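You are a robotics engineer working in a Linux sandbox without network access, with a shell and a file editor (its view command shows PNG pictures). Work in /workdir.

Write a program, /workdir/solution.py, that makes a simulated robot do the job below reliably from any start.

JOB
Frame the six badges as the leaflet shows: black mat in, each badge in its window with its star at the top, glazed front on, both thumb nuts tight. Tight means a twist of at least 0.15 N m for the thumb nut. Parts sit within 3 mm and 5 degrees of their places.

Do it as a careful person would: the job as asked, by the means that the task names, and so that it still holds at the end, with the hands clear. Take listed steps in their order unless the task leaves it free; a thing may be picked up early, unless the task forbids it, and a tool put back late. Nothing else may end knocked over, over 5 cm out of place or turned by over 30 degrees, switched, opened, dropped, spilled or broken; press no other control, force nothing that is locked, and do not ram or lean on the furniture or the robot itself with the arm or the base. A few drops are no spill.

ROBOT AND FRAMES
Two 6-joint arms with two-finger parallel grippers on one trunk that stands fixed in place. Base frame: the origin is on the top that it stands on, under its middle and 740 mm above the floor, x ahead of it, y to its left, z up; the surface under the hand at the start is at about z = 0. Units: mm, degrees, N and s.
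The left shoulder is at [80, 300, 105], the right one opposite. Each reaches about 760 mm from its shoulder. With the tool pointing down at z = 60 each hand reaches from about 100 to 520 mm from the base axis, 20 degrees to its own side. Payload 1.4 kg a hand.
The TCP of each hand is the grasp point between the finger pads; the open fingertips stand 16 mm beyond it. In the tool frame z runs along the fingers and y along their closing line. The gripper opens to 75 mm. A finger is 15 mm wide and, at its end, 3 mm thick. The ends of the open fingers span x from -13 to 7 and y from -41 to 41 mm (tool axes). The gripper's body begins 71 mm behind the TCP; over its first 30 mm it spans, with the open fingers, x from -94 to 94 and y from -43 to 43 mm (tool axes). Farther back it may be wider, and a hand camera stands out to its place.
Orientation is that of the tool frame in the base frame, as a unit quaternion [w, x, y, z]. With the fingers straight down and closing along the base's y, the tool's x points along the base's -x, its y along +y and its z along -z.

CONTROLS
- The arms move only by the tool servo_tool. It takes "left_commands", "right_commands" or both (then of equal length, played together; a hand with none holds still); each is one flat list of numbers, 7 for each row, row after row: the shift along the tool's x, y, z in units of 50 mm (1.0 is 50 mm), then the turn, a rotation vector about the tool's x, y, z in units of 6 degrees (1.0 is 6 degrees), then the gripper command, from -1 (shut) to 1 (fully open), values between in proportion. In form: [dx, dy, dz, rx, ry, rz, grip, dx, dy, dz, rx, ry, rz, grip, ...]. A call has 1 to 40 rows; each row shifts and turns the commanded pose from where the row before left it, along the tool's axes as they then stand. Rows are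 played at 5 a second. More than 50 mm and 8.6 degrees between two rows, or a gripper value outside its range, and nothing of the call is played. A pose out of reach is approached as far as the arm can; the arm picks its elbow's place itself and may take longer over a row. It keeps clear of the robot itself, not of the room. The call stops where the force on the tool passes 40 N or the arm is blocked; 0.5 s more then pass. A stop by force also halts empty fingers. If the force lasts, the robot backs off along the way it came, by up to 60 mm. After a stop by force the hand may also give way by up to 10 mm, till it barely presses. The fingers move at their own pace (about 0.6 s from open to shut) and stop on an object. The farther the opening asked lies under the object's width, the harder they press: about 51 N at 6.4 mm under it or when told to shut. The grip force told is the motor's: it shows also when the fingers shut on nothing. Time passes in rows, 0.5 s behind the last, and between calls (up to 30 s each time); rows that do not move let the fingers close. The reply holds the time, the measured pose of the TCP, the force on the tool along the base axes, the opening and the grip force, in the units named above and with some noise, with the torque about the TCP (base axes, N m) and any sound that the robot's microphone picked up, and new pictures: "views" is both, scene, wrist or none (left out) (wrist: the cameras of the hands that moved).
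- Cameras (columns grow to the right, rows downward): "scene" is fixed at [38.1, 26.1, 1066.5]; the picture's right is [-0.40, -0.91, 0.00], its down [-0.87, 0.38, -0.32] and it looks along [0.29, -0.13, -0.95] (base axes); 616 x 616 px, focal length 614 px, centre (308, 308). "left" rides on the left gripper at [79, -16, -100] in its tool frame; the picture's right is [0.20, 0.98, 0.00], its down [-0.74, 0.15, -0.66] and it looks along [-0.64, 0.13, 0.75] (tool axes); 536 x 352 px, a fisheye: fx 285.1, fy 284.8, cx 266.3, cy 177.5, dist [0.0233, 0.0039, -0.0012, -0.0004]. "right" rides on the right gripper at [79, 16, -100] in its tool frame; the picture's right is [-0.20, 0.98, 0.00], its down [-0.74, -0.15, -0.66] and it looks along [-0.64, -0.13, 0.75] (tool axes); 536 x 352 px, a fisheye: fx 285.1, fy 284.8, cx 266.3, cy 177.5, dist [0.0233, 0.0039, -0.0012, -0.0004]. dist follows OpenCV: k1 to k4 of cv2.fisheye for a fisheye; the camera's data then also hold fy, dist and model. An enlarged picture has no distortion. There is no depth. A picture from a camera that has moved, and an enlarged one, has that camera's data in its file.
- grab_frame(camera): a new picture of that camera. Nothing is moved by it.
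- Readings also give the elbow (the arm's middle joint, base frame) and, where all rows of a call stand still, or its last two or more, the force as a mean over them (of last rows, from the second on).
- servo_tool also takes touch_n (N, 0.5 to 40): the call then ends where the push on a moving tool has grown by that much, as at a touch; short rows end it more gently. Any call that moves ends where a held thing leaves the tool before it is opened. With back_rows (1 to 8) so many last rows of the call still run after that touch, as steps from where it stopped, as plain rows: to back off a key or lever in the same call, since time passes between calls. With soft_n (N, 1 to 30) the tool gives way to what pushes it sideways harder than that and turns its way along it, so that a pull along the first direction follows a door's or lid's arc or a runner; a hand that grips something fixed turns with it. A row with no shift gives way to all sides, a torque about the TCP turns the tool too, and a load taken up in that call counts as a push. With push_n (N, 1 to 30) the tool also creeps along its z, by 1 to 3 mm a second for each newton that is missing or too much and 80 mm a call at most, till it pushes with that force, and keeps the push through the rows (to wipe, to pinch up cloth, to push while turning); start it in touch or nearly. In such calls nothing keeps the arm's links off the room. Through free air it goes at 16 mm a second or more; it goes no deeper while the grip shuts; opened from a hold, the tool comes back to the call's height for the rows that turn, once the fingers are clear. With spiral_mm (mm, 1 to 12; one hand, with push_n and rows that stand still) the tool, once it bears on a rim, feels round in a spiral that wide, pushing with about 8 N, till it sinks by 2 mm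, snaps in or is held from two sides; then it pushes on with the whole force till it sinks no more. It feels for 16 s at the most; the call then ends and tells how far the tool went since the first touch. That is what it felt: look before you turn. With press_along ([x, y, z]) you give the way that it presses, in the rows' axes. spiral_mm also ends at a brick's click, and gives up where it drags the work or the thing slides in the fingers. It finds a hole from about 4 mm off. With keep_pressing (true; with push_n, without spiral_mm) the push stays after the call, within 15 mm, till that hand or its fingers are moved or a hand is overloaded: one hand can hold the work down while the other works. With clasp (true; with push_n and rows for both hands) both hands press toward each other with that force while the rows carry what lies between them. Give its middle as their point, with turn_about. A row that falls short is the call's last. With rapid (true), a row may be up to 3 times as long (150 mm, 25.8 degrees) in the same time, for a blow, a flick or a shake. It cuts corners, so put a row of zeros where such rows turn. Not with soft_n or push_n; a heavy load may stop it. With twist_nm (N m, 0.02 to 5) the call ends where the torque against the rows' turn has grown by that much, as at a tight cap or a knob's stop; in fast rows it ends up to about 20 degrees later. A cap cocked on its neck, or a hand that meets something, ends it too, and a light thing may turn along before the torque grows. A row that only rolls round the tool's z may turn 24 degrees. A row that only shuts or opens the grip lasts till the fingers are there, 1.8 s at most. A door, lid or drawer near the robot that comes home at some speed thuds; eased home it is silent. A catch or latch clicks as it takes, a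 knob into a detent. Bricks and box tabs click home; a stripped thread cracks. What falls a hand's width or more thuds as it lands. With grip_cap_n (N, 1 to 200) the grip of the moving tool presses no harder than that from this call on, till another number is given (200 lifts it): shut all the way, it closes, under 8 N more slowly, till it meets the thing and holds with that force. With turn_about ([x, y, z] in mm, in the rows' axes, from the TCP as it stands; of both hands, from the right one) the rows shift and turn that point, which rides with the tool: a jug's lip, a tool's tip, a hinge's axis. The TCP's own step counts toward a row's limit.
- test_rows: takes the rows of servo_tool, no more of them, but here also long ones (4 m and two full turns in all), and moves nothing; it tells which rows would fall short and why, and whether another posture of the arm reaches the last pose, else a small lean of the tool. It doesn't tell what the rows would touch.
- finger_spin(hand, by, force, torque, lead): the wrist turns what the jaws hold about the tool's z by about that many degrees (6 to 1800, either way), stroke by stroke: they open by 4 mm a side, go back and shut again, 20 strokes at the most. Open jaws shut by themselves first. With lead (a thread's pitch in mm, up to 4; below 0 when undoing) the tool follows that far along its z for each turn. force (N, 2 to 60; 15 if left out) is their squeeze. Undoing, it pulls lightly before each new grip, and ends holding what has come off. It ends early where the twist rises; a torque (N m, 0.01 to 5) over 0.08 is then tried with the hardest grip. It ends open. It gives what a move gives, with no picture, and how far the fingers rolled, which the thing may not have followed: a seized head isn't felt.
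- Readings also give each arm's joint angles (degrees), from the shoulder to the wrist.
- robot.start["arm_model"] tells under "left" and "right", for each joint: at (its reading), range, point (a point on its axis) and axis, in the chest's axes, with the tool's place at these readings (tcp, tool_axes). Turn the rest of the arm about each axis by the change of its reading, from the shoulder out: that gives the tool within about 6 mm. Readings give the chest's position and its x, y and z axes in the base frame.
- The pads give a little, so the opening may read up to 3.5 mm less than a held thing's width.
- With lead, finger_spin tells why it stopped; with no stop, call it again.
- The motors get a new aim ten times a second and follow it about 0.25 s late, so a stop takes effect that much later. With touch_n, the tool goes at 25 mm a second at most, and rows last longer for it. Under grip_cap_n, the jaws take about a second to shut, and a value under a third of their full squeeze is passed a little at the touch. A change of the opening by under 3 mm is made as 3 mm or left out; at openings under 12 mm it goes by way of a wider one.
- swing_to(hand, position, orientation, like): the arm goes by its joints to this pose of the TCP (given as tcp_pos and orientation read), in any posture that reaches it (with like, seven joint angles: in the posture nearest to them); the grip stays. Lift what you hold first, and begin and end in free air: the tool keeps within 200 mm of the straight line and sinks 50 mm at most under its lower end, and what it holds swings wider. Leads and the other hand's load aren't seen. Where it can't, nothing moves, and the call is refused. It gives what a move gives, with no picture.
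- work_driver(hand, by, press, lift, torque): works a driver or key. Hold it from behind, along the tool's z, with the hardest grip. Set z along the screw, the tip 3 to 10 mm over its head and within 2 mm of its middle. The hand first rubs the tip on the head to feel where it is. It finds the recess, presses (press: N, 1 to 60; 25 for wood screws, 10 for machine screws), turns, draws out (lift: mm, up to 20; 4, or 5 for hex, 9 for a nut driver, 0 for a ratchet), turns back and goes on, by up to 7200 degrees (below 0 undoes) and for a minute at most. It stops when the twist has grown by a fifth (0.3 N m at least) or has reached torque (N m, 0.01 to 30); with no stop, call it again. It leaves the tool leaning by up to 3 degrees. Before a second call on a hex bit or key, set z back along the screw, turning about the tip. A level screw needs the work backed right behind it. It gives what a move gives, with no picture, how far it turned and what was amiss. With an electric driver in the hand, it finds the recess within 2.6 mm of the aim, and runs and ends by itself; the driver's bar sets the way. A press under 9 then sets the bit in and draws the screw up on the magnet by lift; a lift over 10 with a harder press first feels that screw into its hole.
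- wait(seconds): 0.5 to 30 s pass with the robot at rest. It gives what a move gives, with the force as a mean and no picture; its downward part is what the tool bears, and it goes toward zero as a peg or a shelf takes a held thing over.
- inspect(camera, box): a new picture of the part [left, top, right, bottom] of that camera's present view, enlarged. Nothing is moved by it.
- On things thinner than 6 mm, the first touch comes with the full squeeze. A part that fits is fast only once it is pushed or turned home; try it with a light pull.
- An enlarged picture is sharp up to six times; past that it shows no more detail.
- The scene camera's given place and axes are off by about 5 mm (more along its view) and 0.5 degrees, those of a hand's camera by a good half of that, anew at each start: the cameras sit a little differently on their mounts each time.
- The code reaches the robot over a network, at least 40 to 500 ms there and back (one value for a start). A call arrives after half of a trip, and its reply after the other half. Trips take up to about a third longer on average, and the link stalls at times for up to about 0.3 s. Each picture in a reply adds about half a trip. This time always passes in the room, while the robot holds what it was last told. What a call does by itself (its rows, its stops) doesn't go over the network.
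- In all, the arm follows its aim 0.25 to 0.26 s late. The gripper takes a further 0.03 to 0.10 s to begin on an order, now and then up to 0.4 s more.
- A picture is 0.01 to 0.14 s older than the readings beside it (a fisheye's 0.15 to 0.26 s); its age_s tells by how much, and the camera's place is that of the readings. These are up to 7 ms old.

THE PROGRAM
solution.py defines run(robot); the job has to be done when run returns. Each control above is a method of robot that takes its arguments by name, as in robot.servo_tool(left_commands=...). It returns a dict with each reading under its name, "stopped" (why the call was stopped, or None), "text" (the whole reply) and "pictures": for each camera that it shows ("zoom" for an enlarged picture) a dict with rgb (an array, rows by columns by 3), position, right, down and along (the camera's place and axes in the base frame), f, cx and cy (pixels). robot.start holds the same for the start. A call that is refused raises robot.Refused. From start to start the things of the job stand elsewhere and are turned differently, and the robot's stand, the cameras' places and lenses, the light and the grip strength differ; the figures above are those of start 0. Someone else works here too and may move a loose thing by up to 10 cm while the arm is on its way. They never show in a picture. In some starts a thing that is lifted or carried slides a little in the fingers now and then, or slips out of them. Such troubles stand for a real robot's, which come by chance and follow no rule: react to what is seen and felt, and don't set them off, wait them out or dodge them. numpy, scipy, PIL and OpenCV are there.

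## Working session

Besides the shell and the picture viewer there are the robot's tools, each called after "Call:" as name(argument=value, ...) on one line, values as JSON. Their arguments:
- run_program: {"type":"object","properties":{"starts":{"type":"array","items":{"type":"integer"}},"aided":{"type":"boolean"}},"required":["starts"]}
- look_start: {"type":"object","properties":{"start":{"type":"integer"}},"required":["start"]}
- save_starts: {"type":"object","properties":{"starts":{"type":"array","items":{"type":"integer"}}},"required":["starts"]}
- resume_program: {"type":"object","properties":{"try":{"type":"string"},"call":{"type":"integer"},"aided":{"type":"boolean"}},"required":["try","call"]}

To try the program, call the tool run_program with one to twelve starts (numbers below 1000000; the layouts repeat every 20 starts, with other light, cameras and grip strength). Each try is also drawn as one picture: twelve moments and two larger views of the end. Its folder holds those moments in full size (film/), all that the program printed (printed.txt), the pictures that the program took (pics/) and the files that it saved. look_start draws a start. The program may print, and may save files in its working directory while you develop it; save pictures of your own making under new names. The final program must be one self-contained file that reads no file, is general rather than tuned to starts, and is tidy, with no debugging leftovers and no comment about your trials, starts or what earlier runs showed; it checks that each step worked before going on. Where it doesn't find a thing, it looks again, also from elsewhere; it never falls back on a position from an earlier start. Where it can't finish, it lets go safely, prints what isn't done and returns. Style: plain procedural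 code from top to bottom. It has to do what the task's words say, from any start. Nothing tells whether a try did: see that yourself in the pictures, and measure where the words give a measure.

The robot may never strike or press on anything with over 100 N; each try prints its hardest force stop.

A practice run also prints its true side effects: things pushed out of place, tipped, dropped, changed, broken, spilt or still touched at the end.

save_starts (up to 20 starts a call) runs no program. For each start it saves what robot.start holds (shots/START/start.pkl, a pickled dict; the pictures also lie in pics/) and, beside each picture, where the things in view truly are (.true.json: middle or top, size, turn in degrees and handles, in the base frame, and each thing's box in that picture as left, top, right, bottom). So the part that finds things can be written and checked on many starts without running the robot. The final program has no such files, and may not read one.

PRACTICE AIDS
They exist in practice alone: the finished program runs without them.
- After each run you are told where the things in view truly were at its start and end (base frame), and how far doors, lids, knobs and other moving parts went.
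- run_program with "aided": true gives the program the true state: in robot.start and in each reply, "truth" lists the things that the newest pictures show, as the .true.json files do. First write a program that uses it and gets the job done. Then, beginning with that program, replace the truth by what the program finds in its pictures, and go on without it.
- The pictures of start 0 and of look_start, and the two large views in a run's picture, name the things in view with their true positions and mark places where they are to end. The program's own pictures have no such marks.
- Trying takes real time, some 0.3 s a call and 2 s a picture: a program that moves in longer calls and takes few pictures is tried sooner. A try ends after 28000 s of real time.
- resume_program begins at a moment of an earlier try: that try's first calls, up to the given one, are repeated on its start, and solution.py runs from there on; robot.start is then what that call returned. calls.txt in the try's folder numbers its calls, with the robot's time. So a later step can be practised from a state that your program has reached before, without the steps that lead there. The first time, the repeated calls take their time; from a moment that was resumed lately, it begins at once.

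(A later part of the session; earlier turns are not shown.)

```bash
cd /workdir; cat src/e_handle.py
```

```text
# ---------------------------------------------------------------- choosing a grasp

def grasps(kind):
    """Tool poses in a thing's frame, each with a cost."""
    if kind == "mat":
        return [(tilt + abs(y) / 10, hand_pose((0, y, -6), yaw, tilt))
                for y in (0, -61, 61) for yaw in (90, -90) for tilt in range(0, 25, 2)]
    if kind == "front":  # if it leans away from the robot, the fingers may have to meet its near rail aslant
        return [(tilt + cost, pose((x, 0, -9), (0, -slant, 0)) @ hand_pose((0, 0, 0), yaw, tilt))
                for cost, x, slant in ((0, -75, 0), (20, 75, 0), (22, -75, 8), (30, -75, 16))
                for yaw in (90, -90) for tilt in range(0, 21, 4)]
    if kind == "nut":
        return [(0, hand_pose((0, 0, -9), yaw)) for yaw in range(-180, 180, 15)]
    return [(tilt, hand_pose((0, 0, -5.7 + 0.08 * tilt), yaw, tilt))
            for yaw in range(-180, 180, 15) for tilt in range(0, 15, 2)]


def squared(grasp):
    """The grasp as it is once the shutting fingers have turned the thing's sides parallel to their pads."""
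    tips, closing = carry(grasp, (0, 0, FINGERTIP)), grasp[:3, 1]
    return pose(tips, np.degrees(np.cross(closing, closing * (1, 1, 0)))) @ pose(-tips) @ grasp


def finger_room(frame, gap, name):
    """How far the fingers, opened to gap, stay from the other things, and the gripper from the trunk."""
    sides = [(7, 3, 16), (-7, 3, 16), (7, 5, 6), (-4, 5, 6), (-14.5, 5, 6), (7, 9, -9), (-26, 9, -9)]
    points = carry(frame, [(x, side * (gap / 2 + y), z) for x, y, z in sides for side in (-1, 1)])
    body = carry(frame, block((-94, 0, 110), (-45, 45), [-90]))
    room = np.hypot(body[:, 0], body[:, 1]).min() - TRUNK_RADIUS
    for other, place in things.items():
        if other in (name, "mat"):
            continue
        x, y, _ = np.abs(carry(inverse(place), points)).T
        if other in ("box", "front"):
            aside = np.abs(np.maximum(x - 75, y - 105)) - 10
        else:
            aside = np.hypot(x, y) - (BADGE_RADIUS if other in WINDOWS else NUT_RADIUS)
        room = min(room, np.maximum(aside, 2 * (points[:, 2] - place[2, 3])).min())
    return room


def roll_of(hand, frame):
    """How far the tool in this pose is rolled from looking away from its arm's axis."""
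    return wrapped(yaw_of(frame) + 180 - bearing(hand, frame[:3, 3])[0])


def turned_for(hand, place, grasp, roll=0.0):
    """The place, turned about its upright axis so that the hand in this grasp has that roll."""
    return moved(place, turn=(0, 0, roll - roll_of(hand, place @ grasp)))


def staleness(name, frame):
    """A cost for coming at a thing from a side that has been tried before."""
    return sum(3 * (abs(wrapped(yaw - yaw_of(frame))) < 20) for other, yaw in approaches if other == name)


def choose_straddle(name):
    """A hand and an upright grasp across the disc of a badge or nut that lies askew."""
    frame, options = things[name], []
    middle = carry(frame, (0, 0, -4.5))
    tips = middle - (0, 0, min(5, (middle[2] - carry(frame, np.vstack(solids(name)))[:, 2].min()) / 2))
    hand, lean = nearest_hand(tips), np.degrees(np.arctan2(frame[1, 2], frame[0, 2]))
    for yaw in range(0, 360, 15 if tilt_of(frame) > 180 - ASKEW else 180):
        goal = hand_pose(tips, lean + yaw)
        roll = abs(roll_of(hand, goal))
        if roll < 105:
            crowding = 3 * max(0, 3 - finger_room(goal, GRIPS[kind_of(name)][0], name))
            options.append((crowding + roll / 40 + staleness(name, goal), goal))
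    goal = min(options, key=lambda option: option[0])[1]
    goal[:3, :3] = tool(hand, solve_leaning(hand, raised(goal, 20), 4.0))[:3, :3]
    return hand, inverse(frame) @ moved(goal, tips - carry(goal, (0, 0, FINGERTIP)))


def choose_grasp(name, goal, last_roll=None):
    """The hand and the grasp that serve best both where the thing lies and at goal, or None.
    With last_roll, the thing arrives turned so that the hand has that roll."""
    kind = kind_of(name)
    opening, width, _ = GRIPS[kind]
    options = []
    for cost, grasp in grasps(kind):
        start = things[name] @ grasp
        cost += 3 * max(0, 3 - finger_room(start, opening, name)) + staleness(name, start)
        for hand in arms:
            end = (goal if last_roll is None else turned_for(hand, goal, grasp, last_roll)) @ squared(grasp)
            roll = max(abs(roll_of(hand, start)), abs(roll_of(hand, end)) if last_roll is None else 0)
            if roll < 113 and max(bearing(hand, frame[:3, 3])[1] for frame in (start, end)) < 570:
                crowding = 3 * max(0, 3 - finger_room(end, width + 4, name))
                options.append((cost + crowding + roll / 40, hand, grasp, (start, end)))
    for _, hand, grasp, ends in sorted(options, key=lambda option: option[0]):
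        if all(leeway(hand, raised(end, height)) > 4 for end in ends for height in (HOVER[kind], 0)):
            return hand, grasp
    return None


# ---------------------------------------------------------------- picking up and setting down

def look_over(hand, name, frame, margin=8):
    """A picture of a thing in this pose."""
    return look(hand, carry(frame, np.vstack(solids(name)) * (1 + margin / SIZES[kind_of(name)])))


def shape_of(name):
    """The shape by which a thing is measured as it now lies."""
    return name if name in WINDOWS and tilt_of(things[name]) > 60 else kind_of(name)


def find_near(name, picture, spread):
    """Looks for a thing within 25 mm of its noted pose. A thing that shows no turn keeps the noted one."""
    before = things[name]
    if 5 < tilt_of(before) < 150:
        frame, share = measure([picture], shape_of(name), before, (8, 8, 6, 3, 3, 3), 6)
        if share > (0.6 if name == "nut" else 0.75):
            things[name] = frame
            return True
    top = carry(before, np.vstack(solids(name)))[:, 2].max()
    found = spot(picture, name, np.r_[before[:2, 3], top], 25, spread)
    if found and shape_of(name) in ("nut", *WINDOWS):
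        things[name] = spun_like(things[name], before)
    return found


def track(name, picture, tilt=0.7):
    """Measures a thing anew near the pose in which it was last seen. Its tilt is good to about tilt."""
    frame, share = measure([picture], shape_of(name), things[name], (4, 4, 3, tilt, tilt, 2), 5)
    if share > 0.65:
        things[name] = frame
    elif not find_near(name, picture, (20, 20, 6, tilt, tilt, 6)):
        raise RuntimeError(f"the {name} is not where it was")


def check_hold(hand, picture):
    """Measures how the held thing sits in the fingers, and marks what it hides."""
    arm = arms[hand]
    name = arm["held"]
    if not holds(hand):
        raise RuntimeError(f"the {name} is no longer in the hand")
    guess = tool(hand) @ arm["in hand"]
    frame, share = measure([picture], kind_of(name), guess, (4, 4, 3, 4, 4, 4), 4)
    if name == "front" and share < 0.8:  # it may sag about the rail by which it is held
        guesses = [frame] + [tool(hand) @ pose(turn=(sag, 0, 0)) @ arm["in hand"] for sag in (-8, -4, 4, 8)]
        frame, share = best_fit(picture, name, guesses, (4, 4, 3, 4, 4, 4), 5)
    if name == "nut" and tilt_of(inverse(guess) @ frame) < 6.5:  # a smaller tilt is not told from its chamfer
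        guess[:3, 3] = frame[:3, 3]
        frame, its_share = measure([picture], "nut", guess, (3, 3, 2, 0.3, 0.3, 0.1), 4)
        share = max(share, its_share)
    if share < 0.6:
        raise RuntimeError(f"the {name} has shifted in the hand")
    arm["in hand"], things[name] = inverse(tool(hand)) @ frame, frame
    cover(picture, frame, solids(name))


def holds(hand):
    arm = arms[hand]
    return arm["held"] is not None and abs(arm["gap"] - GRIPS[kind_of(arm["held"])][1]) < 5


def grip(hand, name, grasp):
    """Shuts the fingers, which centre the thing between them."""
    set_gap(hand, 0, GRIPS[kind_of(name)][2])
    between = inverse(tool(hand)) @ things[name]
    between[1, 3] = inverse(grasp)[1, 3]
    arms[hand]["held"], arms[hand]["in hand"] = name, inverse(squared(grasp)) @ grasp @ between
    if not holds(hand):
        raise RuntimeError(f"the fingers missed the {name}")


def pick_up(hand, name, grasp):
    """Takes the thing. Gives False, with the hand empty, if it is not where it was seen."""
    arm, kind = arms[hand], kind_of(name)
    planned = things.pop(name)  # a place that the hand fails to reach is forgotten
    approaches.append((name, yaw_of(planned @ grasp)))
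    set_gap(hand, GRIPS[kind][0])
    travel(hand, raised(planned @ grasp, 45))
    things[name] = planned
    if not find_near(name, look_over(hand, name, planned, 25), arm["spread"]):
        search(name)
        return False
    if np.abs(difference(things[name], planned)[3:]).max() > (15 if tilt_of(planned) > ASKEW else 8):
        return False
    if tilt_of(planned) > ASKEW:
        grasp = inverse(things[name]) @ moved(planned @ grasp, difference(things[name], planned)[:3])
    rim = carry(things[name], np.vstack(solids(name)))[:, 2].max()
    above = 5 + rim - carry(things[name] @ grasp, (0, 0, FINGERTIP))[2]
    for _ in range(3):
        settle(hand, raised(things[name] @ grasp, min(above, 40)), 1.0, 2)
        track(name, look_over(hand, name, things[name]))
        goal = things[name] @ grasp
        error = difference(goal, tool(hand))
        if np.linalg.norm(error[:2]) > 12 or np.abs(error[3:]).max() > 8:
            return False
        if np.linalg.norm(error[:2]) < (1.2 if kind == "nut" else 2.0):
            break
    expect_free(sink(hand, goal[2, 3]))
    if tool(hand)[2, 3] > goal[2, 3] + 2.8:
        expect_free(sink(hand, goal[2, 3] + 1))
    arm["taken from"] = things[name]
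    grip(hand, name, grasp)
    expect_free(sink(hand, goal[2, 3] + 14, 3))
    return True


def carry_over(hand, goal, height, within=2.0):
    """Brings the held thing to height above goal."""
    arm = arms[hand]
    target = raised(goal, height) @ inverse(arm["in hand"])
    if np.linalg.norm(difference(target, tool(hand))[:2]) > 15:
        travel(hand, raised(target, 8))
    return settle(hand, target, within, 3 if within > 1 else 6, SIZES[kind_of(arm["held"])])


def lower(hand, goal):
    """Takes the held thing straight down to goal's height, and on until it rests."""
    expect_free(sink(hand, (goal @ inverse(arms[hand]["in hand"]))[2, 3] + 1))
    for _ in range(6):
        height = tool(hand)[2, 3]
        expect_free(sink(hand, height - 2.5, 1.0))
        if height - tool(hand)[2, 3] < 1.2:
            return


def let_go(hand):
    """Opens a little and draws the fingers straight up."""
    arm = arms[hand]
    things[arm["held"]] = tool(hand) @ arm["in hand"]
    set_gap(hand, max(arm["gap"], GRIPS[kind_of(arm["held"])][1]) + 5)
    arm["held"] = None
    sink(hand, tool(hand)[2, 3] + 22, 4)


def set_down(hand, place):
    carry_over(hand, place, 12)
    lower(hand, place)
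    let_go(hand)


def spare_places(name):
    """Free places on the table before the board, where either hand can take a badge or nut."""
    others = [frame for other, frame in things.items() if other != name]
    for y in (0, 50, -50, 100, -100):
        place = pose((things["box"][0, 3] - 130 - SIZES[kind_of(name)], y, THICKNESS[kind_of(name)]))
        if all(np.linalg.norm(difference(frame, place)[:2]) > 75 for frame in others):
            yield place


def relay(name):
    """Lays a thing aside for the hand that can bring it to its place."""
    for place in spare_places(name) if kind_of(name) in ("badge", "nut") else ():
        choice = choose_grasp(name, place, 0)
        if choice:
            hand, grasp = choice
            if pick_up(hand, name, grasp):
                set_down(hand, turned_for(hand, place, grasp))
            return
    del things[name]
    raise RuntimeError(f"no hand reaches the {name}")


def hand_over(giver):
    """Passes a thing that was taken upside down to the other hand, which takes it from the opposite side."""
    taker, name = OTHER[giver], arms[giver]["held"]
    hold = inverse(spun_like(arms[giver]["in hand"], np.eye(4)))
    grasp = hand_pose((0, 0, -8 if name == "nut" else -6), 0)
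    crosswise, back = pose(turn=(0, 0, -90 * SIDE[giver])), pose((0, 0, -36))
    approach = crosswise @ pose((0, 0, 50)) @ grasp
    options = []
    for y, tilt, spin in block((-25, 0, 25), range(70, 111, 10), (0, -20, -40, -60)):
        place = hand_pose((250, y, 250), -90 * SIDE[giver], tilt) @ pose(turn=(0, 0, spin * SIDE[giver]))
        if solve(taker, place @ approach, ROOMY) is not None:
            room = min(leeway(giver, place @ hold @ back), leeway(taker, place @ approach))
            options.append((room * (1 + spin / 100), place))
    meeting = max(options, key=lambda option: option[0])[1]
    travel(giver, meeting @ hold)
    set_gap(taker, GRIPS[kind_of(name)][0])
    go_over(taker, meeting @ approach)
    frame = meeting @ crosswise
    for distance in (22, 14):
        picture = look_over(taker, name, frame, 25)
        picture["pose"] = inverse(frame) @ picture["pose"]
        if not spot(picture, name, np.zeros(3), 25, (20, 20, 10, 2, 2, 6)) or tilt_of(things[name]) > 20:
            raise RuntimeError(f"the {taker} hand does not see the {name} in the other")
        things[name], frame = frame @ things[name], frame @ pose(things[name][:3, 3])
        settle(taker, frame @ pose((0, 0, distance)) @ grasp, 1.0, 3)
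    expect_free(follow(taker, line(taker, tool(taker), frame @ grasp, 2)))
    arms[taker]["taken from"] = turned_for(taker, next(spare_places(name)), grasp)
    grip(taker, name, grasp)
    set_gap(giver, arms[giver]["gap"] + 14)
    arms[giver]["held"] = None
    expect_free(follow(giver, line(giver, tool(giver), tool(giver) @ back, 6)))
    return taker


def set_upright(name):
    """Takes a badge or nut that lies askew and lays it aside, tipped so far that it comes to rest upright."""
    hand, grasp = choose_straddle(name)
    if not pick_up(hand, name, grasp):
        return
    if tilt_of(things[name]) > 125:
        hand = hand_over(hand)
    x, _, z = arms[hand]["in hand"][:3, 2]
    tips = min(spare_places(name), key=lambda place: bearing(hand, place[:3, 3])[1])[:3, 3]
    frame = hand_pose(tips, -90 * SIDE[hand], np.clip(np.degrees(np.arctan2(-x, -z)), -28, 28))
    place = frame @ arms[hand]["in hand"]
    set_down(hand, raised(place, -carry(place, np.vstack(solids(name)))[:, 2].min()))
    search(name)


def fetch(name, goal):
    """Takes the thing in a hand that can bring it to goal, and gives that hand."""
    if name not in things:
        search(name)
    for _ in range(8):
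        if kind_of(name) in ("badge", "nut") and tilt_of(things[name]) > ASKEW:
            set_upright(name)
            continue
        choice = choose_grasp(name, goal, STROKE_ROLL if name == "nut" else None)
        if choice is None:
            relay(name)
        elif pick_up(choice[0], name, choice[1]):
            return choice[0]
    raise RuntimeError(f"the {name} could not be picked up")


def free_hands():
    """After a mishap: puts back what a hand still holds, and looks where a lost thing fell."""
    take_readings(robot.wait(seconds=1.0))
    for hand, arm in arms.items():
        if holds(hand):
            set_down(hand, arm["taken from"])
        lost, arm["held"] = arm["held"], None
        if arm["grip"] == -1:
            set_gap(hand, arm["gap"] + 8)
        if lost:
            place = levelled(tool(hand) @ arm["in hand"])
            things[lost] = raised(place, arm["taken from"][2, 3] - place[2, 3])
            go_over(hand, raised(tool(hand), 40))
            search(lost)
```

```bash
cd /workdir; cat src/f_steps.py src/g_run.py
```

```text
# ---------------------------------------------------------------- the leaflet's steps

def place_of(name):
    """Where a part belongs."""
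    x, y = {**WINDOWS, **STUDS}.get(name, (0, 0))
    bed = {"front": 0, "nut": THICKNESS["front"]}.get(kind_of(name), -BOX_DEPTH)
    return things["box"] @ pose((x, y, bed + THICKNESS[kind_of(name)]))


def misplacement(name):
    """How far a part is from its place, along that place's axes."""
    return difference(inverse(place_of(name)) @ things[name], np.eye(4))


def put_mat():
    hand = fetch("mat", place_of("mat"))
    for height in (HOVER["mat"] + 8, HOVER["mat"]):
        carry_over(hand, place_of("mat"), height)
        picture = look_over(hand, "box", things["box"])
        check_hold(hand, picture)
        track("box", picture)
    carry_over(hand, place_of("mat"), HOVER["mat"] - 2, 0.8)
    expect_free(sink(hand, (place_of("mat") @ inverse(arms[hand]["in hand"]))[2, 3] + 2))
    let_go(hand)
    travel(hand, raised(tool(hand), 40))
    picture = look_over(hand, "box", things["box"])
    track("box", picture)
    cover(picture, things["box"], solids("box"))
    things["mat"] = place_of("mat")
    track("mat", picture, 4)
    error = misplacement("mat")
    return abs(error[2]) < 2.5 and np.abs(error[3:5]).max() < 1.5


def track_window(name, picture):
    """Measures the badge's window anew, and moves the box's pose along with it."""
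    guess = raised(place_of(name), THICKNESS["mat"] - THICKNESS["badge"])
    frame, share = measure([picture], "window", guess, (4, 4, 2, 0.3, 0.3, 0.01), 5)
    if share < 0.6:
        raise RuntimeError(f"the window for the {name} badge does not show")
    things["box"] = moved(things["box"], difference(frame, guess)[:3])


def badge_is_in(name):
    """So near its window, a badge lies level only if it has dropped in."""
    error = misplacement(name)
    return np.linalg.norm(error[:3]) < 8 and np.linalg.norm(error[3:5]) < 2.3 and abs(error[5]) < 2.4


def put_badge(name):
    hand = fetch(name, place_of(name))
    carry_over(hand, place_of(name), HOVER["badge"])
    picture = look_over(hand, name, raised(place_of(name), 8), 14)
    check_hold(hand, picture)
    track_window(name, picture)
    for _ in range(3):
        if np.linalg.norm(carry_over(hand, place_of(name), 8, 0.7)[:2]) < 1.7:
            break
    else:
        raise RuntimeError(f"the {name} badge could not be lined up with its window")
    expect_free(sink(hand, (place_of(name) @ inverse(arms[hand]["in hand"]))[2, 3] + 0.5))
    let_go(hand)
    things[name] = place_of(name)
    track(name, look_over(hand, name, things[name]), 5)
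    return badge_is_in(name)


def look_from_above(hand="left"):
    """A picture of the box in which all six windows show between the fingers."""
    set_gap(hand, 75)
    travel(hand, hand_pose(carry(things["box"], (-8, 62 * SIDE[hand], 100)), yaw_of(things["box"]) - 90 * SIDE[hand]))
    return look_over(hand, "box", things["box"])


def survey_badges():
    """Measures all badges against the box and sets anew any that has shifted."""
    track("box", look_from_above())
    for name in WINDOWS:
        picture = look_over("left", name, place_of(name), 14)
        if not spot(picture, name, place_of(name)[:3, 3], 12, (4, 4, 3, 5, 5, 6)) or not badge_is_in(name):
            put_badge(name)
            return False
        seats[name] = inverse(things["box"]) @ things[name]
    return True


def track_display(picture):
    """Measures the box anew by the badges, which still show when the front hides its rails."""
    frame, share = measure([picture], "display", things["box"], (4, 4, 3, 1, 1, 2), 5)
    if share < 0.5:
        raise RuntimeError("the badges do not show through the glass")
    things["box"] = frame


def watch_front(hand):
    """How far the held front is from its place."""
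    picture = look_over(hand, "box", things["box"])
    check_hold(hand, picture)
    track_display(picture)
    return misplacement("front")


def front_is_on():
    """Looks from above whether the front lies flush on the box."""
    picture = look_from_above()
    frame, share = measure([picture], "front", place_of("front"), (4, 4, 4, 2, 2, 2), 5)
    if share < 0.65 or not has_right_inside(picture, "front", frame):
        return False
    things["front"] = frame
    cover(picture, frame, solids("front"))
    track_display(picture)
    error = misplacement("front")
    return np.abs(error[:3]).max() < 2.5 and np.abs(error[3:]).max() < 1.5


def put_front():
    if "front" in things and np.linalg.norm(misplacement("front")[:2]) < 15 and front_is_on():
        return True
    hand = fetch("front", place_of("front"))
    carry_over(hand, place_of("front"), HOVER["front"] + 4)
    watch_front(hand)
    for x, y in NUDGES:
        carry_over(hand, place_of("front") @ pose((x, y, 0)), STUD_HEIGHT + 3.5, 0.6)
        tips = tool(hand)[2, 3] - watch_front(hand)[2] + STUD_HEIGHT
        expect_free(sink(hand, tips - 7, 1.5))
        error = watch_front(hand)
        if error[2] + STUD_Y * abs(np.radians(error[3])) < STUD_HEIGHT - 2.5:
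            lower(hand, place_of("front"))
            let_go(hand)
            return front_is_on()
        expect_free(sink(hand, tips + 5))
    raise RuntimeError("the front does not go onto the studs")


def track_closed_box(hand):
    """Measures the box anew by the front that lies on it."""
    picture = look_over(hand, "front", place_of("front"), 4)
    frame, share = measure([picture], "front", place_of("front"), (4, 4, 3, 1, 1, 2), 5)
    if share < 0.65:
        raise RuntimeError("the box is not where it was")
    things["front"], things["box"] = frame, frame @ pose((0, 0, -THICKNESS["front"]))


def watch_nut(hand, name):
    """How far the held nut is from its seat on the stud of that name."""
    track_closed_box(hand)
    check_hold(hand, look_over(hand, "nut", tool(hand) @ arms[hand]["in hand"], 12))
    return difference(things["nut"], place_of(name))[:3]


def stroke(hand):
    """Turns the gripped nut clockwise and opens. Gives the angle at which it was tight, or None."""
    start = tool(hand)
    turns = np.linspace(0, -STROKE_ROLL - roll_of(hand, start), 31)[1:]
    path = [solve_leaning(hand, moved(start, (0, 0, PITCH * turn / 360), (0, 0, turn))) for turn in turns]
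    reply = follow(hand, path, twist_nm=TWIST)
    set_gap(hand, 44)
    if reply["stopped"] and "torque" in reply["stopped"]:
        return abs(wrapped(yaw_of(start) - yaw_of(tool(hand))))
    return expect_free(reply)


def find_stud(hand, name):
    """How far the stud, seen from under the held nut, stands from the middle of its hole in the front."""
    track_closed_box(hand)
    picture = look_over(hand, "nut", raised(tool(hand) @ arms[hand]["in hand"], -5), 14)
    check_hold(hand, picture)
    guess = things["box"] @ pose((*STUDS[name], STUD_HEIGHT))
    frame, share = fit([picture], "stud", guess, (2, 2, 0.05, 0.1, 0.1, 0.1), 2.5)
    if share < 0.6:
        raise RuntimeError(f"the stud for the {name} does not show")
    return difference(frame, guess)[:3]


def start_nut(name):
    """Lines a loose nut up just over the stud's tip and lets it settle on. Pushed on, it would jolt the badges."""
    hand = fetch("nut", place_of(name))
    arm = arms[hand]
    carry_over(hand, turned_for(hand, place_of(name), inverse(arm["in hand"]), STROKE_ROLL), HOVER["nut"])
    offset = find_stud(hand, name)
    for attempt in range(8):
        goal = turned_for(hand, moved(place_of(name), offset), inverse(arm["in hand"]), STROKE_ROLL)
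        carry_over(hand, goal, 11.3, 0.4)
        error = watch_nut(hand, name) - offset
        if np.linalg.norm(error[:2]) < 0.6 + 0.05 * attempt and error[2] < 12.3 + 0.1 * attempt:
            set_gap(hand, arm["gap"] + 3.1)  # barely open, the fingers guide the nut as it settles
            return let_go(hand)
    raise RuntimeError(f"the {name} could not be lined up with its stud")


def look_at_stud(hand, name):
    """Brings the open fingers over the stud, rolled back for a stroke. Notes the nut on it, if there is one."""
    if abs(arms[hand]["gap"] - 44) > 3:
        set_gap(hand, 44)
    grasp = hand_pose((0, 0, 12), 0)
    travel(hand, turned_for(hand, place_of(name), grasp, STROKE_ROLL) @ grasp)
    track_closed_box(hand)
    guess = raised(place_of(name), 3)
    frame, share = fit([look_over(hand, name, guess, 12)], "nut", guess, (1, 1, 4, 0.3, 0.3, 0.1), 4)
    things.pop(name, None)
    if share > 0.45 and np.linalg.norm(difference(frame, guess)[:2]) < 3:
        things[name] = frame
        things.pop("nut", None)
    return name in things


def put_nut(name):
    """Runs a nut down its stud, until two strokes in a row end on the full twist."""
    hand, was_tight = nearest_hand(place_of(name)[:3, 3]), False
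    if not look_at_stud(hand, name):
        start_nut(name)
    grasp = hand_pose((0, 0, -8), 0)
    for _ in range(16):
        if not look_at_stud(hand, name):
            raise RuntimeError(f"the {name} is not on its stud")
        settle(hand, turned_for(hand, things[name], grasp, STROKE_ROLL) @ grasp, 1.5, 3)
        set_gap(hand, 0, 40)
        if abs(arms[hand]["gap"] - GRIPS["nut"][1]) > 4:
            raise RuntimeError(f"the fingers missed the {name}")
        angle = stroke(hand)
        if was_tight and angle is not None and angle < 60:
            return misplacement(name)[2] < 2.5
        was_tight = angle is not None
    return False


def shows_upright(name, picture):
    """The glass pales the colours, so the badge in that window is measured by its white print alone."""
    spread = (4, 4, 3, 3, 3, 6)
    frame, share = measure([picture], "ring", place_of(name), spread, 4)
    _, turn, match = read_badge(picture, frame)
    things[name] = fit([picture], "badge", frame @ pose(turn=(0, 0, turn)), spread, 0.8)[0]
    return min(share, match) > 0.4 and abs(misplacement(name)[5]) < 5


def last_look():
    """Looks through the glass, if need be from both sides, whether every badge still stands upright."""
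    doubtful = list(WINDOWS)
    for hand in arms:
        track_display(look_from_above(hand))
        doubtful = [name for name in doubtful if not shows_upright(name, look_over(hand, name, place_of(name), 14))]
        if not doubtful:
            return True
    raise RuntimeError(f"these badges do not show upright: {', '.join(doubtful)}")


# ---------------------------------------------------------------- the job

def get_ready():
    for hand in arms:
        park(hand)
        feel_friction(hand)
        park(hand)
    search("box")
    things["box"] = pose(np.r_[things["box"][:2, 3], BOX_TOP], (0, 0, yaw_of(things["box"])))
    for hand in arms:
        calibrate(hand)
    return True


def find_box_again(closed):
    """Looks whether the box has been moved, and takes along what is noted as being on it."""
    before, name = things["box"], "front" if closed else "box"
    on_it = {other: inverse(before) @ frame for other, frame in things.items()
             if np.all(np.abs(carry(inverse(before), frame[:3, 3])[:2]) < FRAME_OUTER)}
    centre = things[name][:3, 3]
    if look_for(nearest_hand(centre), name, centre, 120):
        box = things[name] @ inverse(on_it[name])
        things.update({other: box @ frame for other, frame in on_it.items()})


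def persist(step, *arguments):
    """Tries a step until it has worked, clearing up after each mishap."""
    for attempt in range(8):
        try:
            if attempt:
                free_hands()
            if attempt and step is not get_ready:
                find_box_again(step in (put_nut, last_look))
            if step(*arguments):
                return True
        except Exception as trouble:
            print(f"Trouble: {trouble}.")
    return False


def withdraw():
    """Lets go of anything still held and takes both hands clear of the work."""
    for action, arguments in 2 * [(free_hands, ()), (park, ("left",)), (park, ("right",))]:
        try:
            if not all(arm["parked"] and not arm["held"] for arm in arms.values()):
                action(*arguments)
        except Exception as trouble:
            print(f"Trouble: {trouble}.")


def run(the_robot):
    global robot
    robot = the_robot
    for hand in SIDE:
        set_up_arm(hand)
    steps = [("measuring the arms", get_ready), ("the mat", put_mat),
             *((f"the {name} badge", put_badge, name) for name in WINDOWS),
             ("checking the badges", survey_badges), ("the glazed front", put_front),
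             *((f"the {name}", put_nut, name) for name in STUDS), ("the last check", last_look)]
    while steps and persist(*steps[0][1:]):
        del steps[0]
    withdraw()
    print("Not done: " + ", ".join(step[0] for step in steps) + "." if steps else "The badges are framed.")
```

```bash
cd /workdir; cp solution.py tmp/final_057.py
```

```text
(no output)
```

Call:
run_program(starts=[226,227,228,229,230,231,232,233,234,235,236,237])

```text
start 226: the program ran to its end; ended at 1354 s after 573 calls; force stops 0; side effects: none; picture: runs/057_start226/film.png
truly, at the start (base frame, mm): window mat middle [459.0, -252.0, 21.0], turned -90.0 degrees; glazed front middle [439.0, 268.0, 27.0], turned -90.0 degrees; red souvenir badge middle [275.0, -252.0, 20.0], turned -55.0 degrees; yellow souvenir badge middle [345.0, -322.0, 20.0], turned -140.0 degrees; green souvenir badge middle [275.0, -182.0, 20.0], turned -70.0 degrees; blue souvenir badge middle [345.0, -182.0, 20.0], turned -115.0 degrees; purple souvenir badge middle [275.0, -322.0, 20.0], turned -30.0 degrees; orange souvenir badge middle [345.0, -252.0, 20.0], turned -130.0 degrees; thumb nut middle [292.0, 225.0, 16.0], turned -90.0 degrees; thumb nut middle [292.0, 305.0, 16.0], turned -90.0 degrees; badge frame work board middle [387.0, 10.0, 10.0], turned -90.0 degrees; shadow box middle [342.0, 10.0, 30.0], turned -90.0 degrees; badge frame leaflet middle [642.0, 10.0, 133.0], turned -90.0 degrees
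truly, at the end (base frame, mm): window mat middle [342.0, 9.0, 17.0], turned -90.0 degrees; glazed front middle [343.0, 9.0, 34.0], turned -90.0 degrees; red souvenir badge middle [374.0, 70.0, 19.0], turned -90.0 degrees; yellow souvenir badge middle [373.0, 9.0, 19.0], turned -91.0 degrees; green souvenir badge middle [372.0, -52.0, 19.0], turned -91.0 degrees; blue souvenir badge middle [311.0, 70.0, 19.0], turned -91.0 degrees; purple souvenir badge middle [311.0, 10.0, 19.0], turned -91.0 degrees; orange souvenir badge middle [311.0, -52.0, 19.0], turned -91.0 degrees; thumb nut middle [342.0, -96.0, 49.0], turned -66.0 degrees; thumb nut middle [343.0, 114.0, 49.0], turned -31.0 degrees; shadow box middle [342.0, 9.0, 30.0], turned -90.0 degrees; badge frame work board middle [387.0, 10.0, 10.0], turned -90.0 degrees
The badges are framed.

start 227: the program ran to its end; ended at 1250 s after 518 calls; force stops 0; side effects: none; picture: runs/057_start227/film.png
truly, at the start (base frame, mm): window mat middle [409.0, -202.0, 21.0], turned -90.0 degrees; glazed front middle [389.0, 318.0, 27.0], turned -90.0 degrees; red souvenir badge middle [225.0, -202.0, 20.0], turned -55.0 degrees; yellow souvenir badge middle [295.0, -272.0, 20.0], turned -140.0 degrees; green souvenir badge middle [225.0, -132.0, 20.0], turned -70.0 degrees; blue souvenir badge middle [295.0, -132.0, 20.0], turned -115.0 degrees; purple souvenir badge middle [225.0, -272.0, 20.0], turned -30.0 degrees; orange souvenir badge middle [295.0, -202.0, 20.0], turned -130.0 degrees; thumb nut middle [242.0, 275.0, 16.0], turned -90.0 degrees; thumb nut middle [242.0, 355.0, 16.0], turned -90.0 degrees; badge frame work board middle [337.0, 60.0, 10.0], turned -90.0 degrees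; shadow box middle [292.0, 60.0, 30.0], turned -90.0 degrees; badge frame leaflet middle [592.0, 60.0, 133.0], turned -90.0 degrees
truly, at the end (base frame, mm): window mat middle [292.0, 60.0, 17.0], turned -91.0 degrees; glazed front middle [293.0, 59.0, 34.0], turned -91.0 degrees; red souvenir badge middle [325.0, 120.0, 19.0], turned -91.0 degrees; green souvenir badge middle [322.0, -3.0, 19.0], turned -91.0 degrees; blue souvenir badge middle [261.0, 121.0, 19.0], turned -91.0 degrees; purple souvenir badge middle [260.0, 60.0, 19.0], turned -91.0 degrees; orange souvenir badge middle [260.0, -1.0, 19.0], turned -91.0 degrees; thumb nut middle [293.0, 164.0, 49.0], turned -16.0 degrees; thumb nut middle [291.0, -46.0, 49.0], turned -68.0 degrees; shadow box middle [292.0, 59.0, 30.0], turned -91.0 degrees; badge frame work board middle [337.0, 60.0, 10.0], turned -90.0 degrees
The badges are framed.

start 228: the program ran to its end; ended at 1389 s after 653 calls; force stops 0; side effects: none; picture: runs/057_start228/film.png
truly, at the start (base frame, mm): window mat middle [459.0, -202.0, 21.0], turned -90.0 degrees; glazed front middle [439.0, 318.0, 27.0], turned -90.0 degrees; red souvenir badge middle [275.0, -202.0, 20.0], turned -55.0 degrees; yellow souvenir badge middle [345.0, -272.0, 20.0], turned -140.0 degrees; green souvenir badge middle [275.0, -132.0, 20.0], turned -70.0 degrees; blue souvenir badge middle [345.0, -132.0, 20.0], turned -115.0 degrees; purple souvenir badge middle [275.0, -272.0, 20.0], turned -30.0 degrees; orange souvenir badge middle [345.0, -202.0, 20.0], turned -130.0 degrees; thumb nut middle [292.0, 275.0, 16.0], turned -90.0 degrees; thumb nut middle [292.0, 355.0, 16.0], turned -90.0 degrees; badge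 frame work board middle [387.0, 60.0, 10.0], turned -90.0 degrees; shadow box middle [342.0, 60.0, 30.0], turned -90.0 degrees; badge frame leaflet middle [642.0, 60.0, 133.0], turned -90.0 degrees
truly, at the end (base frame, mm): window mat middle [341.0, 61.0, 17.0], turned -91.0 degrees; glazed front middle [341.0, 61.0, 34.0], turned -91.0 degrees; red souvenir badge middle [373.0, 121.0, 19.0], turned -90.0 degrees; yellow souvenir badge middle [372.0, 60.0, 19.0], turned -85.0 degrees; green souvenir badge middle [371.0, -1.0, 19.0], turned -93.0 degrees; blue souvenir badge middle [310.0, 122.0, 19.0], turned -91.0 degrees; purple souvenir badge middle [310.0, 61.0, 19.0], turned -91.0 degrees; orange souvenir badge middle [310.0, 0.0, 19.0], turned -88.0 degrees; thumb nut middle [343.0, 165.0, 49.0], turned -17.0 degrees; thumb nut middle [340.0, -45.0, 49.0], turned -67.0 degrees; shadow box middle [341.0, 60.0, 30.0], turned -91.0 degrees; badge frame work board middle [386.0, 60.0, 10.0], turned -90.0 degrees
Trouble: these badges do not show upright: yellow.
Trouble: these badges do not show upright: yellow.
Trouble: these badges do not show upright: yellow.
Trouble: these badges do not show upright: yellow.
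Trouble: these badges do not show upright: yellow.
Trouble: these badges do not show upright: yellow.
Trouble: these badges do not show upright: yellow.
Trouble: these badges do not show upright: yellow.
Not done: the last check.

start 229: the program ran to its end; ended at 1450 s after 652 calls; force stops 0; side effects: none; picture: runs/057_start229/film.png
truly, at the start (base frame, mm): window mat middle [459.0, -102.0, 21.0], turned -90.0 degrees; glazed front middle [439.0, 418.0, 27.0], turned -90.0 degrees; red souvenir badge middle [275.0, -102.0, 20.0], turned -55.0 degrees; yellow souvenir badge middle [345.0, -172.0, 20.0], turned -140.0 degrees; green souvenir badge middle [275.0, -32.0, 20.0], turned -70.0 degrees; blue souvenir badge middle [345.0, -32.0, 20.0], turned -115.0 degrees; purple souvenir badge middle [275.0, -172.0, 20.0], turned -30.0 degrees; orange souvenir badge middle [345.0, -102.0, 20.0], turned -130.0 degrees; thumb nut middle [292.0, 375.0, 16.0], turned -90.0 degrees; thumb nut middle [292.0, 455.0, 16.0], turned -90.0 degrees; badge frame work board middle [387.0, 160.0, 10.0], turned -90.0 degrees; shadow box middle [342.0, 160.0, 30.0], turned -90.0 degrees; badge frame leaflet middle [642.0, 160.0, 133.0], turned -90.0 degrees
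truly, at the end (base frame, mm): window mat middle [342.0, 160.0, 17.0], turned -91.0 degrees; glazed front middle [343.0, 160.0, 34.0], turned -91.0 degrees; red souvenir badge middle [374.0, 221.0, 19.0], turned -91.0 degrees; yellow souvenir badge middle [373.0, 159.0, 19.0], turned -91.0 degrees; green souvenir badge middle [372.0, 98.0, 19.0], turned -91.0 degrees; blue souvenir badge middle [311.0, 221.0, 19.0], turned -91.0 degrees; purple souvenir badge middle [311.0, 159.0, 19.0], turned -91.0 degrees; orange souvenir badge middle [310.0, 99.0, 19.0], turned -91.0 degrees; thumb nut middle [340.0, 54.0, 49.0], turned 92.0 degrees; thumb nut middle [343.0, 264.0, 49.0], turned -24.0 degrees; shadow box middle [342.0, 159.0, 30.0], turned -91.0 degrees; badge frame work board middle [387.0, 160.0, 10.0], turned -90.0 degrees; badge frame leaflet middle [642.0, 160.0, 133.0], turned -90.0 degrees
Trouble: the right nut is not on its stud.
The badges are framed.

start 230: the program ran to its end; ended at 1377 s after 534 calls; force stops 0; side effects: none; picture: runs/057_start230/film.png
truly, at the start (base frame, mm): window mat middle [459.0, -252.0, 21.0], turned -90.0 degrees; glazed front middle [439.0, 268.0, 27.0], turned -90.0 degrees; red souvenir badge middle [275.0, -252.0, 20.0], turned -55.0 degrees; yellow souvenir badge middle [345.0, -322.0, 20.0], turned -140.0 degrees; green souvenir badge middle [275.0, -182.0, 20.0], turned -70.0 degrees; blue souvenir badge middle [345.0, -182.0, 20.0], turned -115.0 degrees; purple souvenir badge middle [275.0, -322.0, 20.0], turned -30.0 degrees; orange souvenir badge middle [345.0, -252.0, 20.0], turned -130.0 degrees; thumb nut middle [292.0, 225.0, 16.0], turned -90.0 degrees; thumb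 nut middle [292.0, 305.0, 16.0], turned -90.0 degrees; badge frame work board middle [387.0, 10.0, 10.0], turned -90.0 degrees; shadow box middle [342.0, 10.0, 30.0], turned -90.0 degrees; badge frame leaflet middle [642.0, 10.0, 133.0], turned -90.0 degrees
truly, at the end (base frame, mm): window mat middle [343.0, 9.0, 17.0], turned -90.0 degrees; glazed front middle [344.0, 8.0, 34.0], turned -90.0 degrees; red souvenir badge middle [373.0, 70.0, 19.0], turned -91.0 degrees; yellow souvenir badge middle [373.0, 9.0, 19.0], turned -90.0 degrees; green souvenir badge middle [374.0, -51.0, 19.0], turned -91.0 degrees; blue souvenir badge middle [311.0, 70.0, 19.0], turned -91.0 degrees; purple souvenir badge middle [311.0, 9.0, 19.0], turned -90.0 degrees; orange souvenir badge middle [312.0, -51.0, 19.0], turned -90.0 degrees; thumb nut middle [343.0, -96.0, 49.0], turned -48.0 degrees; thumb nut middle [343.0, 114.0, 49.0], turned -26.0 degrees; shadow box middle [343.0, 9.0, 30.0], turned -90.0 degrees; badge frame work board middle [387.0, 10.0, 10.0], turned -90.0 degrees
The badges are framed.

start 231: the program ran to its end; ended at 1419 s after 623 calls; force stops 0; side effects: none; picture: runs/057_start231/film.png
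truly, at the start (base frame, mm): window mat middle [409.0, -202.0, 21.0], turned -90.0 degrees; glazed front middle [389.0, 318.0, 27.0], turned -90.0 degrees; red souvenir badge middle [225.0, -202.0, 20.0], turned -55.0 degrees; yellow souvenir badge middle [295.0, -272.0, 20.0], turned -140.0 degrees; green souvenir badge middle [225.0, -132.0, 20.0], turned -70.0 degrees; blue souvenir badge middle [295.0, -132.0, 20.0], turned -115.0 degrees; purple souvenir badge middle [225.0, -272.0, 20.0], turned -30.0 degrees; orange souvenir badge middle [295.0, -202.0, 20.0], turned -130.0 degrees; thumb nut middle [242.0, 275.0, 16.0], turned -90.0 degrees; thumb nut middle [242.0, 355.0, 16.0], turned -90.0 degrees; badge frame work board middle [337.0, 60.0, 10.0], turned -90.0 degrees; shadow box middle [292.0, 60.0, 30.0], turned -90.0 degrees; badge frame leaflet middle [592.0, 60.0, 133.0], turned -90.0 degrees
truly, at the end (base frame, mm): window mat middle [293.0, 60.0, 17.0], turned -90.0 degrees; glazed front middle [293.0, 58.0, 34.0], turned -90.0 degrees; red souvenir badge middle [326.0, 120.0, 19.0], turned -91.0 degrees; green souvenir badge middle [324.0, -2.0, 19.0], turned -92.0 degrees; blue souvenir badge middle [262.0, 121.0, 19.0], turned -91.0 degrees; purple souvenir badge middle [262.0, 60.0, 19.0], turned -91.0 degrees; orange souvenir badge middle [262.0, -2.0, 19.0], turned -92.0 degrees; thumb nut middle [292.0, -46.0, 49.0], turned -31.0 degrees; thumb nut middle [293.0, 164.0, 49.0], turned -36.0 degrees; shadow box middle [293.0, 59.0, 30.0], turned -90.0 degrees; badge frame work board middle [337.0, 60.0, 10.0], turned -90.0 degrees
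Trouble: a move was stopped: stopped in row 5 (right hand): the held thing left the tool; the commanded pose is now the measured one.
Trouble: a move was stopped: stopped in row 7 (right hand): the held thing left the tool; the commanded pose is now the measured one.
Trouble: a move was stopped: stopped in row 6 (left hand): the held thing left the tool; the commanded pose is now the measured one.
The badges are framed.

start 232: the program ran to its end; ended at 1340 s after 540 calls; force stops 0; side effects: none; picture: runs/057_start232/film.png
truly, at the start (base frame, mm): window mat middle [459.0, -202.0, 21.0], turned -90.0 degrees; glazed front middle [439.0, 318.0, 27.0], turned -90.0 degrees; red souvenir badge middle [275.0, -202.0, 20.0], turned -55.0 degrees; yellow souvenir badge middle [345.0, -272.0, 20.0], turned -140.0 degrees; green souvenir badge middle [275.0, -132.0, 20.0], turned -70.0 degrees; blue souvenir badge middle [345.0, -132.0, 20.0], turned -115.0 degrees; purple souvenir badge middle [275.0, -272.0, 20.0], turned -30.0 degrees; orange souvenir badge middle [345.0, -202.0, 20.0], turned -130.0 degrees; thumb nut middle [292.0, 275.0, 16.0], turned -90.0 degrees; thumb nut middle [292.0, 355.0, 16.0], turned -90.0 degrees; badge frame work board middle [387.0, 60.0, 10.0], turned -90.0 degrees; shadow box middle [342.0, 60.0, 30.0], turned -90.0 degrees; badge frame leaflet middle [642.0, 60.0, 133.0], turned -90.0 degrees
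truly, at the end (base frame, mm): window mat middle [342.0, 60.0, 17.0], turned -91.0 degrees; glazed front middle [342.0, 59.0, 34.0], turned -91.0 degrees; red souvenir badge middle [373.0, 120.0, 19.0], turned -91.0 degrees; yellow souvenir badge middle [372.0, 59.0, 19.0], turned -89.0 degrees; green souvenir badge middle [372.0, -2.0, 19.0], turned -91.0 degrees; blue souvenir badge middle [311.0, 121.0, 19.0], turned -91.0 degrees; purple souvenir badge middle [310.0, 60.0, 19.0], turned -91.0 degrees; orange souvenir badge middle [310.0, -1.0, 19.0], turned -92.0 degrees; thumb nut middle [341.0, -45.0, 49.0], turned -34.0 degrees; thumb nut middle [344.0, 165.0, 49.0], turned -39.0 degrees; shadow box middle [342.0, 60.0, 30.0], turned -91.0 degrees; badge frame work board middle [387.0, 60.0, 10.0], turned -90.0 degrees
The badges are framed.

start 233: the program ran to its end; ended at 1663 s after 632 calls; force stops 0; side effects: none; picture: runs/057_start233/film.png
truly, at the start (base frame, mm): window mat middle [409.0, -202.0, 21.0], turned -90.0 degrees; glazed front middle [389.0, 318.0, 27.0], turned -90.0 degrees; red souvenir badge middle [225.0, -202.0, 20.0], turned -55.0 degrees; yellow souvenir badge middle [295.0, -272.0, 20.0], turned -140.0 degrees; green souvenir badge middle [225.0, -132.0, 20.0], turned -70.0 degrees; blue souvenir badge middle [295.0, -132.0, 20.0], turned -115.0 degrees; purple souvenir badge middle [225.0, -272.0, 20.0], turned -30.0 degrees; orange souvenir badge middle [295.0, -202.0, 20.0], turned -130.0 degrees; thumb nut middle [242.0, 275.0, 16.0], turned -90.0 degrees; thumb nut middle [242.0, 355.0, 16.0], turned -90.0 degrees; badge frame work board middle [337.0, 60.0, 10.0], turned -90.0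 degrees; shadow box middle [292.0, 60.0, 30.0], turned -90.0 degrees; badge frame leaflet middle [592.0, 60.0, 133.0], turned -90.0 degrees
truly, at the end (base frame, mm): window mat middle [292.0, 60.0, 17.0], turned -91.0 degrees; glazed front middle [293.0, 59.0, 34.0], turned -91.0 degrees; red souvenir badge middle [324.0, 122.0, 19.0], turned -91.0 degrees; green souvenir badge middle [321.0, -1.0, 19.0], turned -91.0 degrees; blue souvenir badge middle [262.0, 122.0, 19.0], turned -91.0 degrees; purple souvenir badge middle [261.0, 61.0, 19.0], turned -91.0 degrees; orange souvenir badge middle [260.0, 0.0, 19.0], turned -91.0 degrees; thumb nut middle [293.0, 164.0, 49.0], turned -19.0 degrees; thumb nut middle [291.0, -45.0, 49.0], turned -141.0 degrees; shadow box middle [292.0, 59.0, 30.0], turned -91.0 degrees; badge frame work board middle [337.0, 60.0, 10.0], turned -90.0 degrees; badge frame leaflet middle [592.0, 60.0, 133.0], turned -90.0 degrees
Trouble: a move was stopped: stopped in row 6 (right hand): the held thing left the tool; the commanded pose is now the measured one.
Trouble: the right nut is not on its stud.
The badges are framed.

start 234: the program ran to its end; ended at 1224 s after 566 calls; force stops 0; side effects: none; picture: runs/057_start234/film.png
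truly, at the start (base frame, mm): window mat middle [459.0, -202.0, 21.0], turned -90.0 degrees; glazed front middle [439.0, 318.0, 27.0], turned -90.0 degrees; red souvenir badge middle [275.0, -202.0, 20.0], turned -55.0 degrees; yellow souvenir badge middle [345.0, -272.0, 20.0], turned -140.0 degrees; green souvenir badge middle [275.0, -132.0, 20.0], turned -70.0 degrees; blue souvenir badge middle [345.0, -132.0, 20.0], turned -115.0 degrees; purple souvenir badge middle [275.0, -272.0, 20.0], turned -30.0 degrees; orange souvenir badge middle [345.0, -202.0, 20.0], turned -130.0 degrees; thumb nut middle [292.0, 275.0, 16.0], turned -90.0 degrees; thumb nut middle [292.0, 355.0, 16.0], turned -90.0 degrees; badge frame work board middle [387.0, 60.0, 10.0], turned -90.0 degrees; shadow box middle [342.0, 60.0, 30.0], turned -90.0 degrees; badge frame leaflet middle [642.0, 60.0, 133.0], turned -90.0 degrees
truly, at the end (base frame, mm): window mat middle [342.0, 60.0, 17.0], turned -91.0 degrees; glazed front middle [342.0, 59.0, 34.0], turned -91.0 degrees; red souvenir badge middle [374.0, 120.0, 19.0], turned -92.0 degrees; yellow souvenir badge middle [373.0, 59.0, 19.0], turned -91.0 degrees; green souvenir badge middle [371.0, -1.0, 19.0], turned -91.0 degrees; blue souvenir badge middle [312.0, 123.0, 19.0], turned -92.0 degrees; purple souvenir badge middle [311.0, 61.0, 19.0], turned -92.0 degrees; orange souvenir badge middle [309.0, 0.0, 19.0], turned -92.0 degrees; thumb nut middle [340.0, -45.0, 49.0], turned -25.0 degrees; thumb nut middle [343.0, 165.0, 49.0], turned -33.0 degrees; shadow box middle [342.0, 60.0, 30.0], turned -91.0 degrees; badge frame work board middle [387.0, 60.0, 10.0], turned -90.0 degrees
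The badges are framed.

start 235: the program ran to its end; ended at 1227 s after 540 calls; force stops 0; side effects: none; picture: runs/057_start235/film.png
truly, at the start (base frame, mm): window mat middle [459.0, -202.0, 21.0], turned -90.0 degrees; glazed front middle [439.0, 318.0, 27.0], turned -90.0 degrees; red souvenir badge middle [275.0, -202.0, 20.0], turned -55.0 degrees; yellow souvenir badge middle [345.0, -272.0, 20.0], turned -140.0 degrees; green souvenir badge middle [275.0, -132.0, 20.0], turned -70.0 degrees; blue souvenir badge middle [345.0, -132.0, 20.0], turned -115.0 degrees; purple souvenir badge middle [275.0, -272.0, 20.0], turned -30.0 degrees; orange souvenir badge middle [345.0, -202.0, 20.0], turned -130.0 degrees; thumb nut middle [292.0, 275.0, 16.0], turned -90.0 degrees; thumb nut middle [292.0, 355.0, 16.0], turned -90.0 degrees; badge frame work board middle [387.0, 60.0, 10.0], turned -90.0 degrees; shadow box middle [342.0, 60.0, 30.0], turned -90.0 degrees; badge frame leaflet middle [642.0, 60.0, 133.0], turned -90.0 degrees
truly, at the end (base frame, mm): window mat middle [341.0, 59.0, 17.0], turned -91.0 degrees; glazed front middle [342.0, 59.0, 34.0], turned -90.0 degrees; red souvenir badge middle [374.0, 119.0, 19.0], turned -91.0 degrees; yellow souvenir badge middle [373.0, 58.0, 19.0], turned -93.0 degrees; green souvenir badge middle [372.0, -4.0, 19.0], turned -92.0 degrees; blue souvenir badge middle [312.0, 120.0, 19.0], turned -91.0 degrees; purple souvenir badge middle [311.0, 59.0, 19.0], turned -91.0 degrees; orange souvenir badge middle [309.0, -2.0, 19.0], turned -91.0 degrees; thumb nut middle [340.0, -46.0, 49.0], turned -71.0 degrees; thumb nut middle [343.0, 164.0, 49.0], turned -35.0 degrees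; shadow box middle [342.0, 59.0, 30.0], turned -91.0 degrees; badge frame work board middle [387.0, 60.0, 10.0], turned -90.0 degrees
The badges are framed.

start 236: the program ran to its end; ended at 1313 s after 563 calls; force stops 0; side effects: none; picture: runs/057_start236/film.png
truly, at the start (base frame, mm): window mat middle [459.0, -202.0, 21.0], turned -90.0 degrees; glazed front middle [439.0, 318.0, 27.0], turned -90.0 degrees; red souvenir badge middle [275.0, -202.0, 20.0], turned -55.0 degrees; yellow souvenir badge middle [345.0, -272.0, 20.0], turned -140.0 degrees; green souvenir badge middle [275.0, -132.0, 20.0], turned -70.0 degrees; blue souvenir badge middle [345.0, -132.0, 20.0], turned -115.0 degrees; purple souvenir badge middle [275.0, -272.0, 20.0], turned -30.0 degrees; orange souvenir badge middle [345.0, -202.0, 20.0], turned -130.0 degrees; thumb nut middle [292.0, 275.0, 16.0], turned -90.0 degrees; thumb nut middle [292.0, 355.0, 16.0], turned -90.0 degrees; badge frame work board middle [387.0, 60.0, 10.0], turned -90.0 degrees; shadow box middle [342.0, 60.0, 30.0], turned -90.0 degrees; badge frame leaflet middle [642.0, 60.0, 133.0], turned -90.0 degrees
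truly, at the end (base frame, mm): window mat middle [342.0, 59.0, 17.0], turned -91.0 degrees; glazed front middle [343.0, 59.0, 34.0], turned -91.0 degrees; red souvenir badge middle [374.0, 120.0, 19.0], turned -91.0 degrees; yellow souvenir badge middle [373.0, 60.0, 19.0], turned -92.0 degrees; green souvenir badge middle [372.0, -1.0, 19.0], turned -90.0 degrees; blue souvenir badge middle [312.0, 122.0, 19.0], turned -91.0 degrees; purple souvenir badge middle [311.0, 60.0, 19.0], turned -91.0 degrees; orange souvenir badge middle [311.0, -1.0, 19.0], turned -91.0 degrees; thumb nut middle [341.0, -45.0, 49.0], turned -30.0 degrees; thumb nut middle [343.0, 165.0, 49.0], turned -33.0 degrees; shadow box middle [342.0, 60.0, 30.0], turned -91.0 degrees; badge frame work board middle [387.0, 60.0, 10.0], turned -90.0 degrees
The badges are framed.

start 237: the program ran to its end; ended at 1333 s after 591 calls; force stops 0; side effects: none; picture: runs/057_start237/film.png
truly, at the start (base frame, mm): window mat middle [459.0, -202.0, 21.0], turned -90.0 degrees; glazed front middle [439.0, 318.0, 27.0], turned -90.0 degrees; red souvenir badge middle [275.0, -202.0, 20.0], turned -55.0 degrees; yellow souvenir badge middle [345.0, -272.0, 20.0], turned -140.0 degrees; green souvenir badge middle [275.0, -132.0, 20.0], turned -70.0 degrees; blue souvenir badge middle [345.0, -132.0, 20.0], turned -115.0 degrees; purple souvenir badge middle [275.0, -272.0, 20.0], turned -30.0 degrees; orange souvenir badge middle [345.0, -202.0, 20.0], turned -130.0 degrees; thumb nut middle [292.0, 275.0, 16.0], turned -90.0 degrees; thumb nut middle [292.0, 355.0, 16.0], turned -90.0 degrees; badge frame work board middle [387.0, 60.0, 10.0], turned -90.0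 degrees; shadow box middle [342.0, 60.0, 30.0], turned -90.0 degrees; badge frame leaflet middle [642.0, 60.0, 133.0], turned -90.0 degrees
truly, at the end (base frame, mm): window mat middle [343.0, 61.0, 17.0], turned -91.0 degrees; glazed front middle [342.0, 61.0, 34.0], turned -91.0 degrees; red souvenir badge middle [374.0, 121.0, 19.0], turned -91.0 degrees; yellow souvenir badge middle [374.0, 60.0, 19.0], turned -91.0 degrees; green souvenir badge middle [373.0, 0.0, 19.0], turned -91.0 degrees; blue souvenir badge middle [312.0, 122.0, 19.0], turned -90.0 degrees; purple souvenir badge middle [312.0, 61.0, 19.0], turned -90.0 degrees; orange souvenir badge middle [310.0, -1.0, 19.0], turned -91.0 degrees; thumb nut middle [341.0, -45.0, 49.0], turned -32.0 degrees; thumb nut middle [344.0, 165.0, 49.0], turned -31.0 degrees; shadow box middle [342.0, 60.0, 30.0], turned -91.0 degrees; badge frame work board middle [387.0, 60.0, 10.0], turned -90.0 degrees
The badges are framed.
```

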